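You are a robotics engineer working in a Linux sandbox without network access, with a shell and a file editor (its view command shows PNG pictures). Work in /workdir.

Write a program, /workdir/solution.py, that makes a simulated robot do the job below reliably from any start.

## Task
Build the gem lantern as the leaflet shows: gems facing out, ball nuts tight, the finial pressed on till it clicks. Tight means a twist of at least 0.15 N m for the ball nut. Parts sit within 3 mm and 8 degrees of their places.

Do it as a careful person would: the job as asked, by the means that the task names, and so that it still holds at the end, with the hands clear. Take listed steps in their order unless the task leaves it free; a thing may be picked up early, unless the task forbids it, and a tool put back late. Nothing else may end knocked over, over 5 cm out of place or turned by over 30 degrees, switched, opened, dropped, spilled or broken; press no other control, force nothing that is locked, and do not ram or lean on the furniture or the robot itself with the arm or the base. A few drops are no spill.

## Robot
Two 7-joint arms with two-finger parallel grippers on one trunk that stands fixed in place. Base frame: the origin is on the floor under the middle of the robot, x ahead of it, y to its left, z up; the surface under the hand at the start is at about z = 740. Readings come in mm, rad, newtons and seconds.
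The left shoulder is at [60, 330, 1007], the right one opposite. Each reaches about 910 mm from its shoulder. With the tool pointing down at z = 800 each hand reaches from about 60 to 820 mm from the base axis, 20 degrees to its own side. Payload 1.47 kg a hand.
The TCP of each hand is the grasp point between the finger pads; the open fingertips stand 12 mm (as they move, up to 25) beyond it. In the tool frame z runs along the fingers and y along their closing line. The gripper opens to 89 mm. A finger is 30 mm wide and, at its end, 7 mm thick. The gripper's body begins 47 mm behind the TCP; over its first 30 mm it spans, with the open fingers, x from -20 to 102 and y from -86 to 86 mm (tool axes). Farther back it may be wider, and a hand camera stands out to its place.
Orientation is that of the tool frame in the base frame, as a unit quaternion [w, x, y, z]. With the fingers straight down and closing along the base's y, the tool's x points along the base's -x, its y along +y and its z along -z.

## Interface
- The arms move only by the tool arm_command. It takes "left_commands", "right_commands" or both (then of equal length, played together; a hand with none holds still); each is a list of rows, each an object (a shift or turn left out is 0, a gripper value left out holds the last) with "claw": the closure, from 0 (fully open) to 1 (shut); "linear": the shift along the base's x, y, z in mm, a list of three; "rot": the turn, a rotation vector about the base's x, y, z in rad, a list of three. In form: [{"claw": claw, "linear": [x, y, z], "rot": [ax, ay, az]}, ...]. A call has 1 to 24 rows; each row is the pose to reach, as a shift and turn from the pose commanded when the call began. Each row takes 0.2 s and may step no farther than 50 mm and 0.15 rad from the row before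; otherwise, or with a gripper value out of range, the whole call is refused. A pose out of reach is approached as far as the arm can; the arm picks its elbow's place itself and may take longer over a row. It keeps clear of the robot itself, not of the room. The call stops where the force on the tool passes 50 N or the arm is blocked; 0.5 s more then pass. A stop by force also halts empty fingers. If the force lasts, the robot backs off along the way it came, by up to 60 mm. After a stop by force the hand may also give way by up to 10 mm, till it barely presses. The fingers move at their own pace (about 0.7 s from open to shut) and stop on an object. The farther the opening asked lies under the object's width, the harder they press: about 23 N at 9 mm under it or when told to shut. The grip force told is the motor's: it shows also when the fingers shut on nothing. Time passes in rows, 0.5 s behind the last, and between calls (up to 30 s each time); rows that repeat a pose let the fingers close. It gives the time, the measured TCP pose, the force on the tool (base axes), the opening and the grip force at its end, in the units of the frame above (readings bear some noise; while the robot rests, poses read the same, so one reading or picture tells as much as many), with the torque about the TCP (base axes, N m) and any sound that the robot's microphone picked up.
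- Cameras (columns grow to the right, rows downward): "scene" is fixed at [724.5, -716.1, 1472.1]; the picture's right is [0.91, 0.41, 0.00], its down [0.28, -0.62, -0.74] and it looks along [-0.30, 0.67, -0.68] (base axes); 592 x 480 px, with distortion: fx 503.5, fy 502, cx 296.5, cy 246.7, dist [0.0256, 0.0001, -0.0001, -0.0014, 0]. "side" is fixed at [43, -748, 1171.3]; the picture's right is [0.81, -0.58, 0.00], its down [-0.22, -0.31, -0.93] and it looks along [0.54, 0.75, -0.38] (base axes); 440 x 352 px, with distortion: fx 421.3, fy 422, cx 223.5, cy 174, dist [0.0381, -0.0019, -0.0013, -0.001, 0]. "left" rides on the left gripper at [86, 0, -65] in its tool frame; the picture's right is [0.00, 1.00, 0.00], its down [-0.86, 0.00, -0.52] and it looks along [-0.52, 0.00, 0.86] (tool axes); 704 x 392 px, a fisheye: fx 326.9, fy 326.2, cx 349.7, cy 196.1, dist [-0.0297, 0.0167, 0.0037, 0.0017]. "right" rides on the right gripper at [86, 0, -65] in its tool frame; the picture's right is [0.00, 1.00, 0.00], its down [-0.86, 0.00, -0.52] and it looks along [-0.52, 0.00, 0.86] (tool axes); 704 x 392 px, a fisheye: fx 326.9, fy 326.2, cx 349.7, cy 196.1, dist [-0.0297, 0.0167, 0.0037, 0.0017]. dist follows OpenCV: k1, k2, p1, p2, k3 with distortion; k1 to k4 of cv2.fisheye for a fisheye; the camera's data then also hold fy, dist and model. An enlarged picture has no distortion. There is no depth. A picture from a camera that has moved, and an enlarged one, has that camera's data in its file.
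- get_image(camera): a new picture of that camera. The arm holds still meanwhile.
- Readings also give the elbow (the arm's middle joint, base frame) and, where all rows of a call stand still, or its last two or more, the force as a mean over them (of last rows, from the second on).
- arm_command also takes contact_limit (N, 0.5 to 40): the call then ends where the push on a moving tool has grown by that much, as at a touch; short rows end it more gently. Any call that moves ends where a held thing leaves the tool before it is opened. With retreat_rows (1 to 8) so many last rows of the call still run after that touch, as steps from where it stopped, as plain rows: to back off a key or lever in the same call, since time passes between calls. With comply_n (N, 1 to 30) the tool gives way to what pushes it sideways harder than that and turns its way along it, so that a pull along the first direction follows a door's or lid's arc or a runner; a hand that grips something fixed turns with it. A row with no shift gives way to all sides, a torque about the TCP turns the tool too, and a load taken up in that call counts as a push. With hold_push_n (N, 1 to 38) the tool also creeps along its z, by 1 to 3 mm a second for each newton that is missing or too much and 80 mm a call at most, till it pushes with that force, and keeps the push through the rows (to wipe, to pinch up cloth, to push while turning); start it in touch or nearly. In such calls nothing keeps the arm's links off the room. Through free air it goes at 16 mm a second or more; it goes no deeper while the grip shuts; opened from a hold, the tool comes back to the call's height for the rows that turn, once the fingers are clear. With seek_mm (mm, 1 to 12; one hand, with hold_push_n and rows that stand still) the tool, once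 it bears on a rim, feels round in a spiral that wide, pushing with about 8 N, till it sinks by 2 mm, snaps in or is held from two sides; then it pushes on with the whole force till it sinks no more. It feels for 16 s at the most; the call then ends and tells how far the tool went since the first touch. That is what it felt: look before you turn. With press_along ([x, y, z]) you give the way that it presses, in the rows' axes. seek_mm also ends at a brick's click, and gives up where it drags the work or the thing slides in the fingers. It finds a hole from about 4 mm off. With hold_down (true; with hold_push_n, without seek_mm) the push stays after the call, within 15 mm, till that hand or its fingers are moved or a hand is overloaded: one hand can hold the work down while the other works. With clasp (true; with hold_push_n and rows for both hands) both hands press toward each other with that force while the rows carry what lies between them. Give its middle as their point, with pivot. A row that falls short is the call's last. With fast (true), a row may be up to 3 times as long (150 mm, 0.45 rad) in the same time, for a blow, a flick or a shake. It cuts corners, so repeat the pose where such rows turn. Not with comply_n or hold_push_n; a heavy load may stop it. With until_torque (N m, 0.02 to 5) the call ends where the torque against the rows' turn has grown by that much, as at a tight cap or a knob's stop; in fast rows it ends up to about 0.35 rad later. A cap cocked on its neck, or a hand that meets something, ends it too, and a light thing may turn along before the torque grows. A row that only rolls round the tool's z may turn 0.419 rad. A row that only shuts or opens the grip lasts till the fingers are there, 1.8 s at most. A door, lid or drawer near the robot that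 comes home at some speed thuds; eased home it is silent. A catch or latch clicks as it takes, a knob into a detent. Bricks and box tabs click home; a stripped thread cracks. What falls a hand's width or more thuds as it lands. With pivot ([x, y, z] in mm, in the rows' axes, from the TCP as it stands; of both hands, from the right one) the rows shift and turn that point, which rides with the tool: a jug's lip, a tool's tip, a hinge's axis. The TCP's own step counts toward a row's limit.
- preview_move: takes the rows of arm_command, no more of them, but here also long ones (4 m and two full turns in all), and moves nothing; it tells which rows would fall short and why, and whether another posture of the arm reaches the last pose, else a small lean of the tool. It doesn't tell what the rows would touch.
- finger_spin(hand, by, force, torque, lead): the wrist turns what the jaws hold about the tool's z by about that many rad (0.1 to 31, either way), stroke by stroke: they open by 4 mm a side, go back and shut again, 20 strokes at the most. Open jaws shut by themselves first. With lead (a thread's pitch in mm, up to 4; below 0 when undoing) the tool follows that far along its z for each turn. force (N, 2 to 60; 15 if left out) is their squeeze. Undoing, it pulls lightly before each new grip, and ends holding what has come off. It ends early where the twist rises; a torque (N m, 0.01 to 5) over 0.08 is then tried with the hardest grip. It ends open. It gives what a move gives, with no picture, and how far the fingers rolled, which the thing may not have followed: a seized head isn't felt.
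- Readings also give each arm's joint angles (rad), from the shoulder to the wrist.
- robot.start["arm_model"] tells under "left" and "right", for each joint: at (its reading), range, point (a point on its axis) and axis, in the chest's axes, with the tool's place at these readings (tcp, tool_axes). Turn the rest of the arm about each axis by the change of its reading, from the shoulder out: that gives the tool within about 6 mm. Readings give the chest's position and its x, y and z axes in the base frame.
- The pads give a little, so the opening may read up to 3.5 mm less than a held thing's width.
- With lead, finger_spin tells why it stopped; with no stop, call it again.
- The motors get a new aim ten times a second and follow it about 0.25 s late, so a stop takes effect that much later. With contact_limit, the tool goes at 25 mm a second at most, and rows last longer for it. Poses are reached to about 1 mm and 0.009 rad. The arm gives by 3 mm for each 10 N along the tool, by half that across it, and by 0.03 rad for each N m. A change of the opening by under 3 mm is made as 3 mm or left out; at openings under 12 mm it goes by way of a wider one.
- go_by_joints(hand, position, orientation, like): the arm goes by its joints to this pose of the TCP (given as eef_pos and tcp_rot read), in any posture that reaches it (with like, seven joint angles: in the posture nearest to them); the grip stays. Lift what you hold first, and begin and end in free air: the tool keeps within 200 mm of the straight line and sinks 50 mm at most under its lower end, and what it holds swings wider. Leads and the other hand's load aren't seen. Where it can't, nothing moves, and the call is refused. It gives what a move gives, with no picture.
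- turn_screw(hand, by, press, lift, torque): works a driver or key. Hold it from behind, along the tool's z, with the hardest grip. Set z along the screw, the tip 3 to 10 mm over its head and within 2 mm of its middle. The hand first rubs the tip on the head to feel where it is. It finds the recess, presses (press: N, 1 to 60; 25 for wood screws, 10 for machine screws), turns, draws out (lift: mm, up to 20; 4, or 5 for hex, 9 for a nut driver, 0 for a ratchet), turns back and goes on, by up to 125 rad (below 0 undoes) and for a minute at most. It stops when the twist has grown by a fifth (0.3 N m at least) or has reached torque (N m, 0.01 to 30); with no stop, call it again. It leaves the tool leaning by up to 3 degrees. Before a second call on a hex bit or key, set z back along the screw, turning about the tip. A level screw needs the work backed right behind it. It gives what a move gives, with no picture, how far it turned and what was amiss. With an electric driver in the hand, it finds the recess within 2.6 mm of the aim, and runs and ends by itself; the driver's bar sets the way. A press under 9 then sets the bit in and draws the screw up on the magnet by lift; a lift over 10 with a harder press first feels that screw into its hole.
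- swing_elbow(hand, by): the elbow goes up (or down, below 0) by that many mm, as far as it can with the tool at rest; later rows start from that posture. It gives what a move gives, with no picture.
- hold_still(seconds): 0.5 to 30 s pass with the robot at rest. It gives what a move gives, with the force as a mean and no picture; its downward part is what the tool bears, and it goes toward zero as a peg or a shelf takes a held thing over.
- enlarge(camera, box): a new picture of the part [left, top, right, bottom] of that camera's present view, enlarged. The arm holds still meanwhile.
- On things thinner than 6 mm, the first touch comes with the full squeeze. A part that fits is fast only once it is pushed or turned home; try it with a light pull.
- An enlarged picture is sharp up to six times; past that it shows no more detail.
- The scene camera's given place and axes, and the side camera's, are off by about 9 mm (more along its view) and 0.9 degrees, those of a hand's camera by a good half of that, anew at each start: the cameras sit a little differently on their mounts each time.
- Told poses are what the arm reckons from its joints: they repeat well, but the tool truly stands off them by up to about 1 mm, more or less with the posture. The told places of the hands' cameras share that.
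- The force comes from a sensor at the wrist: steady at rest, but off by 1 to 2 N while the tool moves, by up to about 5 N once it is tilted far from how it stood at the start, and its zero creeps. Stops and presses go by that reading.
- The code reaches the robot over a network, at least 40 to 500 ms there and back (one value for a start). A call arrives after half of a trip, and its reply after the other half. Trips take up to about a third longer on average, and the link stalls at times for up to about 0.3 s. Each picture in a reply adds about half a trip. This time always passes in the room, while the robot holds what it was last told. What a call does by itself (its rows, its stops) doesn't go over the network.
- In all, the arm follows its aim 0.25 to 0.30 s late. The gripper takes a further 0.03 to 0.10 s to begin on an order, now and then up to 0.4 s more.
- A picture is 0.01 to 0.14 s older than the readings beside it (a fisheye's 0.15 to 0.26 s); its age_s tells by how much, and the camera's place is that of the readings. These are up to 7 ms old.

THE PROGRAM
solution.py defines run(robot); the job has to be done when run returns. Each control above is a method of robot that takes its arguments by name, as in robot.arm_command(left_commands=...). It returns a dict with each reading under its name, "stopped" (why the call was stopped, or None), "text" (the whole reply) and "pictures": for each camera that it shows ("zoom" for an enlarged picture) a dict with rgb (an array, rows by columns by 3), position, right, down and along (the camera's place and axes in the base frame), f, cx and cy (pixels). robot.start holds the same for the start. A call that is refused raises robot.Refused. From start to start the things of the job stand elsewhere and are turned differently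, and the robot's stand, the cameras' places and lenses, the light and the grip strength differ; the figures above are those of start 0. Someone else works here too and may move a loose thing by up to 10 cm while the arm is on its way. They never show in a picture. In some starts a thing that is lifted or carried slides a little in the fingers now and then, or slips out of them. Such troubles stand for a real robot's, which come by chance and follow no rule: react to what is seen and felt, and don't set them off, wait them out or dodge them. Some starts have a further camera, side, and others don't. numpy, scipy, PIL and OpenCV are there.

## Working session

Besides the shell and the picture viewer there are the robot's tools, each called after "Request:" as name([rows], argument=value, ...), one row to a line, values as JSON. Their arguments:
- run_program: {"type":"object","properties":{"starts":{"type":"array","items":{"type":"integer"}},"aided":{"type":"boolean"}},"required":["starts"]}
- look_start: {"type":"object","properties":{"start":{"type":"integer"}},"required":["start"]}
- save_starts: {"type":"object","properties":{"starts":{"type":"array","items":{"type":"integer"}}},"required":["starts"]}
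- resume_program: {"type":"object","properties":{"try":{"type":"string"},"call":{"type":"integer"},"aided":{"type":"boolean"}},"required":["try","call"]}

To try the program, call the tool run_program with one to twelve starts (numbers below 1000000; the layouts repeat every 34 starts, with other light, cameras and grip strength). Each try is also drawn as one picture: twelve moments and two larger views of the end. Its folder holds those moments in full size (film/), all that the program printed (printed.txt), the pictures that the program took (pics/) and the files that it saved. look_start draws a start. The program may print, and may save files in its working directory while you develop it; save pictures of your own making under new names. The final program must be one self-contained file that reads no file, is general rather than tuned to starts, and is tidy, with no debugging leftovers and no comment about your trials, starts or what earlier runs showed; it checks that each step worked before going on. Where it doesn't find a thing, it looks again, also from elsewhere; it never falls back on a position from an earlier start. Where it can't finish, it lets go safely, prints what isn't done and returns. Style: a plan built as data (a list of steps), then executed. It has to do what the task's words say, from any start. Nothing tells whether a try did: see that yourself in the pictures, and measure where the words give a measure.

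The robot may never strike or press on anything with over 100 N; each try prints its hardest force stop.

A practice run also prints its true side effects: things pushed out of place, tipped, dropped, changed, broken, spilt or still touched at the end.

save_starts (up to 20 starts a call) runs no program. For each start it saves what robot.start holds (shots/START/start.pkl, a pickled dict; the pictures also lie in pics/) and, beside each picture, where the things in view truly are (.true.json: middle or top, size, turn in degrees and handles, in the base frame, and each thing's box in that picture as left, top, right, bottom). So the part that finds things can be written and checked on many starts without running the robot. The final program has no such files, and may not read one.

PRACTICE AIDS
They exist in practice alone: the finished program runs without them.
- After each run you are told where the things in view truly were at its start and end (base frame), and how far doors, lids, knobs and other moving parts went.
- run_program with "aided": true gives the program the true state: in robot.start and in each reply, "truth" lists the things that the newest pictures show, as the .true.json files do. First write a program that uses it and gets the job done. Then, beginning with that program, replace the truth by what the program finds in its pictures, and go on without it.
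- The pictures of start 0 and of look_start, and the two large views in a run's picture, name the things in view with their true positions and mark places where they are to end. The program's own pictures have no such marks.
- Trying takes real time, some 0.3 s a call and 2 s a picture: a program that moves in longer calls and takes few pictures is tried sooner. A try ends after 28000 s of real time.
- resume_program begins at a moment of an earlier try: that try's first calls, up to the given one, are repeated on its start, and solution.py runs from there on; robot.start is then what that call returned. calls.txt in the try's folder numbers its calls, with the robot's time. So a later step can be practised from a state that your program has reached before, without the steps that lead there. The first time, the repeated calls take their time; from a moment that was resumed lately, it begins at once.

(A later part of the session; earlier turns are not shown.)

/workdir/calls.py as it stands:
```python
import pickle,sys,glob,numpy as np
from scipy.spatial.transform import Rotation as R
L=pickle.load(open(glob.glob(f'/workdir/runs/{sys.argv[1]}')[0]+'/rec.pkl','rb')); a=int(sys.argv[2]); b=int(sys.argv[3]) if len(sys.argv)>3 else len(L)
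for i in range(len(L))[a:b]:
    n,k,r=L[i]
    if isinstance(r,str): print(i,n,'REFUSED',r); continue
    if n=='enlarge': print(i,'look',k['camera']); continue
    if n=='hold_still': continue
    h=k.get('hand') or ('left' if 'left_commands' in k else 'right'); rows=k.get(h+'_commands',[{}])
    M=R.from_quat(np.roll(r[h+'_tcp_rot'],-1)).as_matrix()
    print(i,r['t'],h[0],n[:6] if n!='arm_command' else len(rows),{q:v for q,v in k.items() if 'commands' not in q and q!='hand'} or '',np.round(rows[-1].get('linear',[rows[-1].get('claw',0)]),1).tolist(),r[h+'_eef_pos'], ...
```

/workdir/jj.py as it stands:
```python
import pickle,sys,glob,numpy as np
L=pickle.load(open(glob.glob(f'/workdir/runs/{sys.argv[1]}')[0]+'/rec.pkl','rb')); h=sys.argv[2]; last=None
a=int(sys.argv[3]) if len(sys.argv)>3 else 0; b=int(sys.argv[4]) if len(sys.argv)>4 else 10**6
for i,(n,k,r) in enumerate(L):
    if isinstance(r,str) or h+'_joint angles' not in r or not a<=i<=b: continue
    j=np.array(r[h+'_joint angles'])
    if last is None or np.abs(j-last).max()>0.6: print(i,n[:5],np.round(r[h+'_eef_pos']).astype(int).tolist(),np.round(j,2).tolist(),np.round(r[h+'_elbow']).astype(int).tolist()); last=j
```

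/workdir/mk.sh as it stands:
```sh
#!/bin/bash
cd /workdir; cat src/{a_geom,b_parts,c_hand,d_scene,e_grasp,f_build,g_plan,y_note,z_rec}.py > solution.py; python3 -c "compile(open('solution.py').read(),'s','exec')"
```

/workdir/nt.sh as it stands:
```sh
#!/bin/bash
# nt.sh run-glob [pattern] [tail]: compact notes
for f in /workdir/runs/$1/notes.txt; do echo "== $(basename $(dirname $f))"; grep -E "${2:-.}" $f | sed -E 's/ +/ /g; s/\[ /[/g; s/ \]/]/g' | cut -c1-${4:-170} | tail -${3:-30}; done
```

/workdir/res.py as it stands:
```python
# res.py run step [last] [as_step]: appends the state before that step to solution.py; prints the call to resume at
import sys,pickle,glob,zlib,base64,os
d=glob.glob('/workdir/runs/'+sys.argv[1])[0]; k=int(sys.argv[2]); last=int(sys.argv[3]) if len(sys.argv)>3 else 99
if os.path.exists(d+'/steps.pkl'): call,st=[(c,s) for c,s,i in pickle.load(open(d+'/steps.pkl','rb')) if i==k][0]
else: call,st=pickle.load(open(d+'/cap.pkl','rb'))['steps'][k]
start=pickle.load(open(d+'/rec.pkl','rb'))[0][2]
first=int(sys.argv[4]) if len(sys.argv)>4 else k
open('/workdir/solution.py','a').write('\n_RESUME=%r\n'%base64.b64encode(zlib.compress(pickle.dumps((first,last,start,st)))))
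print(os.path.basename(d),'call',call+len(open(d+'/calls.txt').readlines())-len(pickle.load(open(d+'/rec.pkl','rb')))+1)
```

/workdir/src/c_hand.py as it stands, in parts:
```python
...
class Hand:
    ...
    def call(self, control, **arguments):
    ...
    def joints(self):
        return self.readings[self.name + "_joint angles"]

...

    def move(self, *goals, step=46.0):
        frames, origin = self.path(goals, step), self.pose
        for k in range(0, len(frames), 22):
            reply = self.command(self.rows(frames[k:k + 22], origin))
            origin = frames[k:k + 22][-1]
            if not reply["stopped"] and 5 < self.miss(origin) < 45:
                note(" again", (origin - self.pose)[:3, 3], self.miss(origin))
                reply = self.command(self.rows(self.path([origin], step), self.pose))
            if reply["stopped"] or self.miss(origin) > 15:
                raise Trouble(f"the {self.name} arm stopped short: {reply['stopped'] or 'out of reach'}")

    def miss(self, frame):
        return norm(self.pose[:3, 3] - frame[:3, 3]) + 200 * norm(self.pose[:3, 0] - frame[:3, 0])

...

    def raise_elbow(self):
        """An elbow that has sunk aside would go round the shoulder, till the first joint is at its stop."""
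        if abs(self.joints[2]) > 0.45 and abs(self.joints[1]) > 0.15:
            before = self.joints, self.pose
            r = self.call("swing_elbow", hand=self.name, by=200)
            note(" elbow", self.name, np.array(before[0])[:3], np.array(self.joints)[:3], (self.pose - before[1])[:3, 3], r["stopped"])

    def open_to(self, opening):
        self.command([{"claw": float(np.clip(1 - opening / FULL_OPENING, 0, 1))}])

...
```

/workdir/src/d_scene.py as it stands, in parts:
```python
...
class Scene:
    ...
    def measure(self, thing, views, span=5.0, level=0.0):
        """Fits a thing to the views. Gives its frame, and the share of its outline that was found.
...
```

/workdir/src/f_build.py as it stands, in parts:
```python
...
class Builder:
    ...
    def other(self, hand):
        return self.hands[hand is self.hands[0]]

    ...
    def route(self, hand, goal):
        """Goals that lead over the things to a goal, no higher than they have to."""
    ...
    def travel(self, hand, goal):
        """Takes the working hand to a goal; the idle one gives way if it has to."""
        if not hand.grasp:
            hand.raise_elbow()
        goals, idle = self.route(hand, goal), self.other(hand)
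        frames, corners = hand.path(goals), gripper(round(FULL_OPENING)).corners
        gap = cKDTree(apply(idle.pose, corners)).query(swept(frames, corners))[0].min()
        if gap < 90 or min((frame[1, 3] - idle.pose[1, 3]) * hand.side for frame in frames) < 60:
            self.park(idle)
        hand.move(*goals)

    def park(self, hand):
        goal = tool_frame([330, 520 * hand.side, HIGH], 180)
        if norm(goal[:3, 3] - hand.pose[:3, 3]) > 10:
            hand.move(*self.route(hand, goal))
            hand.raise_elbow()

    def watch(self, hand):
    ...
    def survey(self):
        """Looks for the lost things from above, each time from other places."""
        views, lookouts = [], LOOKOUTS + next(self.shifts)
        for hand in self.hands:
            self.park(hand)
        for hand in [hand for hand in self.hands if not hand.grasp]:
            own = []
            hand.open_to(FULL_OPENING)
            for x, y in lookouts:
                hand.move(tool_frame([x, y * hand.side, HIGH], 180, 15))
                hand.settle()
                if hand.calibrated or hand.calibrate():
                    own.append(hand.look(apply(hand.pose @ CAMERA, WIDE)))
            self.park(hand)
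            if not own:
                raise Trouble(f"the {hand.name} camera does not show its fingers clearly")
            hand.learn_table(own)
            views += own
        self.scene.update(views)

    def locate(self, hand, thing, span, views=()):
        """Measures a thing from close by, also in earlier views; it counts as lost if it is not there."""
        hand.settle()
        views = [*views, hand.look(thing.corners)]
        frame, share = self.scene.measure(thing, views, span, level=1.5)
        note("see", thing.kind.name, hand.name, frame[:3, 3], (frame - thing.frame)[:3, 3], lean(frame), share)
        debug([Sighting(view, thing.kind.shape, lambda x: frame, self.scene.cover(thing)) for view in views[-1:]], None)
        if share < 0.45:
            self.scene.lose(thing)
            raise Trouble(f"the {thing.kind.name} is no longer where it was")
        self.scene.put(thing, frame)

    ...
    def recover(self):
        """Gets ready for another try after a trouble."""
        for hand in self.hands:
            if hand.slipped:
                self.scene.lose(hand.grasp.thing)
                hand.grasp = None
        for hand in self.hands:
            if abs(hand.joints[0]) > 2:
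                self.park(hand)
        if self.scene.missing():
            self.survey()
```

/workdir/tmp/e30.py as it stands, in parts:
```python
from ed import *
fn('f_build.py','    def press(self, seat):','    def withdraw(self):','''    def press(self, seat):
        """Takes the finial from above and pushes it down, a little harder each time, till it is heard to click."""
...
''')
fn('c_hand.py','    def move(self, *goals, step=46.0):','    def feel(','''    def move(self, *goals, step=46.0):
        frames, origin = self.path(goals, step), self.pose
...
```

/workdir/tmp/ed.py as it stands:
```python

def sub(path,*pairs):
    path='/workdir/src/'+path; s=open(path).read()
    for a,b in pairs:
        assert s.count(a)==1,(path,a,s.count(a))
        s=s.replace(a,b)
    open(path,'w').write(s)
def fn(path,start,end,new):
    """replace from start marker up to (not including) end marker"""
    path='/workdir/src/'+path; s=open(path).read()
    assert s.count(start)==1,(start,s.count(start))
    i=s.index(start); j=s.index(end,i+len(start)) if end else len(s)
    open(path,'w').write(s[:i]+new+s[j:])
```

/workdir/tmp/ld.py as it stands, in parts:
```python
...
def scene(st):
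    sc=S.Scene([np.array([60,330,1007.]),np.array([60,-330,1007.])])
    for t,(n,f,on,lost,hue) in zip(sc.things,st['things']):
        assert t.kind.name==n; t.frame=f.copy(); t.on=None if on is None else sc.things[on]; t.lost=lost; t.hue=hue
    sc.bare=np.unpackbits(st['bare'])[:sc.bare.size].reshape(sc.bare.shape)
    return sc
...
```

```bash
cd /workdir; python3 jj.py 020_start120 left | tail -8; python3 jj.py 020_start102 right 50 56; cat > solution.py <<'E'
import numpy as np
def run(robot):
    def show(t,r): print(t,r['right_eef_pos'],r['right_joint angles'],r['right_elbow'],r['t'],r['text'].split("chest axes")[1].split("\n", 1)[-1].replace("\n", " | ")[:200])
    r=robot.start; show('s',r)
    r=robot.swing_elbow(hand='right',by=200); show('up',r)
    r=robot.swing_elbow(hand='right',by=200); show('up',r)
    r=robot.swing_elbow(hand='right',by=-40); show('down',r)
    j=list(r['right_joint angles']); like=[-0.68,-0.6,0,2.35,0,1.4,j[6]-0.5]
    r=robot.go_by_joints(hand='right',position=r['right_eef_pos'],orientation=r['right_tcp_rot'],like=like); show('joints',r)
E
```

```text
4 arm_c [290, 520, 1046] [0.2, -0.81, -0.6, 2.34, -0.43, 1.52, -0.22] [-114, 395, 1240]
15 arm_c [540, 420, 1046] [0.47, -0.21, -0.62, 2.07, -0.09, 0.98, -0.12] [57, 366, 1303]
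18 arm_c [700, 380, 1045] [0.4, 0.44, -0.64, 1.4, 0.33, 1.14, -0.27] [222, 296, 1255]
24 arm_c [530, 110, 1046] [1.05, -0.06, -0.55, 1.94, -0.19, 1.02, 0.59] [98, 319, 1302]
30 arm_c [290, 520, 1046] [0.72, -1.18, -0.78, 2.29, -0.73, 1.81, 0.15] [-109, 527, 1154]
56 arm_c [640, 85, 818] [2.95, -0.91, -2.28, 1.44, -0.72, 1.13, 1.31] [316, 340, 1159]
65 arm_c [482, 118, 818] [2.65, -0.41, -2.16, 2.2, -0.49, 0.77, 1.98] [208, 359, 1264]
87 arm_c [400, -121, 905] [3.06, -1.11, -1.59, 1.66, -1.11, 1.51, 1.76] [326, 299, 1136]
51 arm_c [370, -110, 1045] [0.63, -0.51, 0.07, 2.36, -0.15, 1.09, 0.74] [-20, -384, 1289]
54 arm_c [290, -520, 1047] [0.36, -0.9, -0.68, 2.33, -0.52, 1.59, -0.12] [-120, -432, 1221]
```

Request:
resume_program(try="020_start102", call=54)

```text
start 102: the program ran to its end; ended at 83 s after 4 calls; force stops 0; side effects: none; picture: runs/023_start102/film.png
truly, at the start (base frame, mm): lantern base middle [682.0, 92.0, 804.0], turned -114.0 degrees; grooved post middle [472.0, 397.0, 802.0], turned -72.0 degrees; gem pane middle [446.0, 285.0, 793.0], turned -88.0 degrees; grooved post middle [521.0, 414.0, 802.0], turned -72.0 degrees; gem pane middle [494.0, 287.0, 793.0], turned -88.0 degrees; grooved post middle [570.0, 430.0, 802.0], turned -72.0 degrees; gem pane middle [590.0, 290.0, 793.0], turned -88.0 degrees; grooved post middle [619.0, 446.0, 802.0], turned -72.0 degrees; gem pane middle [542.0, 288.0, 793.0], turned -88.0 degrees; votive holder middle [676.0, -75.0, 756.0], turned 73.0 degrees; votive candle middle [779.0, -281.0, 779.0], turned 120.0 degrees; lantern top middle [484.0, -8.0, 749.0], turned -155.0 degrees; lantern dome middle [435.0, -337.0, 762.0], turned -138.0 degrees; ball nut middle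 [586.0, -316.0, 752.0], turned -24.0 degrees; ball nut middle [586.0, -374.0, 752.0], turned -92.0 degrees; ball nut middle [844.0, -129.0, 752.0], turned 117.0 degrees
truly, at the end (base frame, mm): lantern base middle [682.0, 92.0, 804.0], turned -114.0 degrees; grooved post middle [472.0, 397.0, 802.0], turned -72.0 degrees; gem pane middle [446.0, 285.0, 793.0], turned -88.0 degrees; grooved post middle [521.0, 414.0, 802.0], turned -72.0 degrees; gem pane middle [494.0, 287.0, 793.0], turned -88.0 degrees; grooved post middle [570.0, 430.0, 802.0], turned -72.0 degrees; gem pane middle [590.0, 290.0, 793.0], turned -88.0 degrees; grooved post middle [619.0, 446.0, 802.0], turned -72.0 degrees; gem pane middle [542.0, 288.0, 793.0], turned -88.0 degrees; votive holder middle [676.0, -75.0, 756.0], turned 73.0 degrees; votive candle middle [779.0, -281.0, 779.0], turned 120.0 degrees; lantern top middle [484.0, -8.0, 749.0], turned -155.0 degrees; lantern dome middle [435.0, -337.0, 762.0], turned -138.0 degrees; ball nut middle [586.0, -316.0, 752.0], turned -24.0 degrees; ball nut middle [586.0, -374.0, 752.0], turned -92.0 degrees; ball nut middle [844.0, -129.0, 752.0], turned 117.0 degrees
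s [289.8, -520.0, 1046.7] [0.356, -0.899, -0.681, 2.327, -0.515, 1.588, -0.119] [-120.0, -431.9, 1221.0] 76.7 : [[1.0, 0.0, 0.0], [0.0, 1.0, 0.0], [0.0, 0.0, 1.0]]
up [289.9, -519.8, 1046.2] [-0.543, -0.627, -0.108, 2.363, -0.066, 1.405, -0.618] [-54.0, -268.1, 1274.9] 78.3 : [[1.0, 0.0001, 0.0], [-0.0001, 1.0, 0.0], [0.0, 0.0, 1.0]]
up [289.8, -519.9, 1046.6] [-0.541, -0.627, -0.11, 2.363, -0.066, 1.405, -0.618] [-54.0, -268.1, 1274.9] 79.2 : [[1.0, 0.0, 0.0], [0.0, 1.0, 0.0], [0.0, 0.0, 1.0]]
down [289.9, -519.9, 1046.5] [0.192, -0.81, -0.6, 2.34, -0.422, 1.522, -0.227] [-112.9, -393.9, 1240.1] 80.7 : [[1.0, 0.0, 0.0], [0.0, 1.0, 0.0001], [0.0, -0.0001, 1.0]]
joints [290.3, -520.2, 1046.4] [-0.686, -0.621, -0.002, 2.365, -0.003, 1.4, -0.689] [-39.0, -248.9, 1276.1] 82.6 : [[1.0, 0.0, 0.0], [0.0, 1.0, 0.0], [0.0, 0.0, 1.0]]
```

```bash
cd /workdir/tmp; cat > e31.py <<'E'
from ed import *
fn('c_hand.py','    def raise_elbow(self):','    def open_to(','''    def unwind(self):
        """Takes the usual posture for a tool that points down near the shoulder."""
        self.call("go_by_joints", hand=self.name, position=self.readings[self.name + "_eef_pos"],
                  orientation=self.readings[self.name + "_tcp_rot"], like=[-0.6, -0.5, 0, 2.3, 0, 1.35, -0.6])

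''')
sub('c_hand.py',('''    def move(self, *goals, step=46.0):
''','''    def move(self, *goals, step=46.0):
        # An elbow that has sunk behind the shoulder would go round it, till the first joint is at its stop.
        if self.joints[1] < -0.4 and abs(self.joints[2]) > 0.4 and self.miss(goals[-1]) > 100:
            self.call("swing_elbow", hand=self.name, by=200)
'''))
sub('f_build.py',('''        if not hand.grasp:
            hand.raise_elbow()
''',''),('''            hand.move(*self.route(hand, goal))
            hand.raise_elbow()
''','''            hand.move(*self.route(hand, goal))
'''),('''            if abs(hand.joints[0]) > 2:
                self.park(hand)
''','''            if abs(hand.joints[0]) > 2:
                self.park(hand)
                hand.unwind()
'''),('self.scene.measure(thing, views, span, level=1.5)','self.scene.measure(thing, views, span, level=1.5 * (span < 5))'))
E
python3 e31.py; cd ..; ./mk.sh; ./nt.sh 020_start120 'STEP|TROUBLE' 8; python3 calls.py 020_start120 84 90 | cut -c1-150; python3 res.py 020_start120 2 5 3
```

```text
== 020_start120
STEP 0 0 find_things 1
STEP 1 54 fetch_base 19
STEP 2 54 fit_part 19
STEP 3 84 fit_part 27
TROUBLE 154.8 the left arm stopped short: out of reach
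TROUBLE 158.8 the left arm stopped short: out of reach
TROUBLE 162.8 the left arm stopped short: out of reach
TROUBLE 166.7 the left arm stopped short: out of reach
84 look left
85 146.0 l 1  [0.4] [479.2, 119.4, 834.5] yaw -112 tilt 0 F [-0.1, 0.2, 0.1] w 52.0 
86 151.3 r 21  [-192.6, -395.0, -7.9] [289.8, -520.4, 1046.3] yaw 179 tilt 0 F [-0.3, 0.3, 0.3] w 88.4 
87 154.8 l 19  [-96.0, -292.8, 29.8] [400.3, -121.3, 904.6] yaw -168 tilt 0 F [-0.2, 0.0, -0.4] w 52.0 
88 157.6 l 1  [0.4] [400.7, -120.6, 904.9] yaw -168 tilt 0 F [-0.2, 0.1, -0.1] w 52.0 
89 158.8 l 5  [-17.5, -52.9, -40.6] [400.6, -120.7, 903.8] yaw -168 tilt 0 F [-0.4, 0.1, -0.2] w 52.0 
020_start120 call 54
```

```bash
cd /workdir; ./mk.sh; python3 res.py 020_start120 3 5 4
```

```text
020_start120 call 84
```

Request:
resume_program(try="020_start120", call=84)

```text
start 120: the program ran to its end; ended at 170 s after 17 calls; force stops 0; side effects: none; picture: runs/024_start120/film.png
truly, at the start (base frame, mm): lantern base middle [478.0, 119.0, 804.0], turned 67.0 degrees; grooved post middle [566.0, 475.0, 802.0], turned -93.0 degrees; gem pane middle [532.0, 326.0, 793.0], turned -102.0 degrees; grooved post middle [618.0, 472.0, 802.0], turned -93.0 degrees; gem pane middle [579.0, 316.0, 793.0], turned -102.0 degrees; grooved post middle [670.0, 469.0, 802.0], turned -93.0 degrees; gem pane middle [673.0, 297.0, 793.0], turned -102.0 degrees; grooved post middle [722.0, 466.0, 802.0], turned -93.0 degrees; gem pane middle [626.0, 307.0, 793.0], turned -102.0 degrees; votive holder middle [644.0, 84.0, 756.0], turned 153.0 degrees; votive candle middle [385.0, -174.0, 779.0], turned -85.0 degrees; lantern top middle [425.0, -64.0, 749.0], turned 83.0 degrees; lantern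 dome middle [459.0, -224.0, 762.0], turned 126.0 degrees; ball nut middle [690.0, -251.0, 752.0], turned 85.0 degrees; ball nut middle [633.0, 9.0, 752.0], turned 57.0 degrees; ball nut middle [735.0, 111.0, 752.0], turned -173.0 degrees
truly, at the end (base frame, mm): lantern base middle [478.0, 119.0, 804.0], turned 67.0 degrees; grooved post middle [566.0, 475.0, 802.0], turned -93.0 degrees; gem pane middle [532.0, 326.0, 793.0], turned -102.0 degrees; grooved post middle [618.0, 472.0, 802.0], turned -93.0 degrees; gem pane middle [579.0, 316.0, 793.0], turned -102.0 degrees; grooved post middle [670.0, 469.0, 802.0], turned -93.0 degrees; gem pane middle [673.0, 297.0, 793.0], turned -102.0 degrees; grooved post middle [722.0, 466.0, 802.0], turned -93.0 degrees; gem pane middle [626.0, 307.0, 793.0], turned -102.0 degrees; votive holder middle [478.0, 119.0, 774.0], turned -170.0 degrees; votive candle middle [385.0, -174.0, 779.0], turned -85.0 degrees; lantern top middle [425.0, -64.0, 749.0], turned 83.0 degrees; lantern dome middle [459.0, -224.0, 762.0], turned 126.0 degrees; ball nut middle [690.0, -251.0, 752.0], turned 85.0 degrees; ball nut middle [633.0, 9.0, 752.0], turned 57.0 degrees; ball nut middle [735.0, 111.0, 752.0], turned -173.0 degrees
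Could not fit a candle: the left arm stopped short: out of reach.
Not done: fit a candle
```

```bash
cd /workdir; ./nt.sh 024_start120 . 14; python3 jj.py 024_start120 left
```

```text
== 024_start120
STEP 4 0 fit_part 1
plan candle 1.22 left None
TROUBLE 154.6 the left arm stopped short: out of reach
TROUBLE 156.9 the left arm stopped short: out of reach
TROUBLE 159.4 the left arm stopped short: out of reach
TROUBLE 161.7 the left arm stopped short: out of reach
STEP 5 9 withdraw 5
TROUBLE 163.8 the left arm stopped short: out of reach
TROUBLE 166.1 the left arm stopped short: out of reach
TROUBLE 168.2 the left arm stopped short: out of reach
TROUBLE 170.3 the left arm stopped short: out of reach
0 start [479, 120, 834] [2.59, -0.38, -2.09, 2.2, -0.45, 0.8, 1.96] [197, 361, 1269]
3 arm_c [401, -121, 905] [3.06, -1.09, -1.61, 1.66, -1.08, 1.49, 1.75] [324, 299, 1142]
```

```bash
cd /workdir; python3 calls.py 024_start120 1 8 | cut -c1-150; cd tmp; cat > e32.py <<'E'
from ed import *
sub('f_build.py',('''        for hand in self.hands:
            if abs(hand.joints[0]) > 2:
                self.park(hand)
                hand.unwind()
''',''),('''        goals, idle = self.route(hand, goal), self.other(hand)
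''','''        if abs(hand.joints[2]) > 1.7:
            self.park(hand)
            hand.unwind()
        goals, idle = self.route(hand, goal), self.other(hand)
'''))
E
python3 e32.py; cd ..; ./mk.sh; python3 res.py 020_start120 3 5 4
```

```text
1 145.7 l 1  [0.4] [479.1, 119.5, 834.4] yaw -112 tilt 0 F [-0.1, 0.2, 0.0] w 52.0 
2 151.1 r 21  [-152.4, -395.1, -7.8] [330.0, -520.5, 1046.4] yaw 179 tilt 0 F [0.0, 0.3, 0.0] w 88.4 
3 154.6 l 19  [-96.0, -293.0, 29.9] [400.6, -121.3, 905.1] yaw -168 tilt 0 F [-0.4, 0.2, -0.3] w 52.0 
4 155.8 l swing_ {'by': 200} [0] [400.9, -120.8, 905.2] yaw -168 tilt 0 F [-0.3, 0.1, 0.0] w 52.0 
5 156.9 l 22  [-61.6, 556.5, 140.8] [401.4, -119.8, 924.3] yaw -168 tilt 0 F [0.0, -0.2, -0.1] w 52.0 
6 158.2 l swing_ {'by': 200} [0] [402.4, -119.9, 923.9] yaw -168 tilt 0 F [0.1, 0.0, -0.1] w 52.0 
7 159.4 l 22  [-68.4, 604.5, 122.1] [403.5, -119.2, 944.2] yaw -167 tilt 0 F [0.1, 0.0, 0.1] w 52.0 
020_start120 call 84
```

Request:
resume_program(try="020_start120", call=84)

```text
start 120: the program ran to its end; ended at 212 s after 35 calls; force stops 0; side effects: none; picture: runs/025_start120/film.png
truly, at the start (base frame, mm): lantern base middle [478.0, 119.0, 804.0], turned 67.0 degrees; grooved post middle [566.0, 475.0, 802.0], turned -93.0 degrees; gem pane middle [532.0, 326.0, 793.0], turned -102.0 degrees; grooved post middle [618.0, 472.0, 802.0], turned -93.0 degrees; gem pane middle [579.0, 316.0, 793.0], turned -102.0 degrees; grooved post middle [670.0, 469.0, 802.0], turned -93.0 degrees; gem pane middle [673.0, 297.0, 793.0], turned -102.0 degrees; grooved post middle [722.0, 466.0, 802.0], turned -93.0 degrees; gem pane middle [626.0, 307.0, 793.0], turned -102.0 degrees; votive holder middle [644.0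, 84.0, 756.0], turned 153.0 degrees; votive candle middle [385.0, -174.0, 779.0], turned -85.0 degrees; lantern top middle [425.0, -64.0, 749.0], turned 83.0 degrees; lantern dome middle [459.0, -224.0, 762.0], turned 126.0 degrees; ball nut middle [690.0, -251.0, 752.0], turned 85.0 degrees; ball nut middle [633.0, 9.0, 752.0], turned 57.0 degrees; ball nut middle [735.0, 111.0, 752.0], turned -173.0 degrees
truly, at the end (base frame, mm): lantern base middle [478.0, 119.0, 804.0], turned 67.0 degrees; grooved post middle [566.0, 475.0, 802.0], turned -93.0 degrees; gem pane middle [532.0, 326.0, 793.0], turned -102.0 degrees; grooved post middle [618.0, 472.0, 802.0], turned -93.0 degrees; gem pane middle [579.0, 316.0, 793.0], turned -102.0 degrees; grooved post middle [670.0, 469.0, 802.0], turned -93.0 degrees; gem pane middle [673.0, 297.0, 793.0], turned -102.0 degrees; grooved post middle [722.0, 466.0, 802.0], turned -93.0 degrees; gem pane middle [626.0, 307.0, 793.0], turned -102.0 degrees; votive holder middle [479.0, 119.0, 774.0], turned -170.0 degrees; votive candle middle [479.0, 120.0, 801.0], turned -18.0 degrees; lantern top middle [425.0, -64.0, 749.0], turned 83.0 degrees; lantern dome middle [459.0, -224.0, 762.0], turned 126.0 degrees; ball nut middle [690.0, -251.0, 752.0], turned 85.0 degrees; ball nut middle [633.0, 9.0, 752.0], turned 57.0 degrees; ball nut middle [735.0, 111.0, 752.0], turned -173.0 degrees
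The lantern is built.
```

```bash
cd /workdir; ./nt.sh 025_start120 'TROU|STEP|again' 14; python3 jj.py 025_start120 left
```

```text
== 025_start120
STEP 4 0 fit_part 1
0 start [479, 119, 834] [2.59, -0.38, -2.09, 2.2, -0.45, 0.8, 1.96] [197, 361, 1269]
2 arm_c [330, 520, 1047] [1.99, 0.56, -2.73, 2.28, 0.22, 1.4, -0.84] [32, 216, 1280]
3 go_by [330, 520, 1047] [-0.58, -0.51, -0.03, 2.29, -0.01, 1.37, -0.6] [-22, 278, 1288]
5 arm_c [381, -144, 872] [0.24, 0.63, 0.91, 1.72, -0.56, 1.08, 1.33] [244, 242, 1224]
```

```bash
cd /workdir; ./mk.sh
```

```text
(no output)
```

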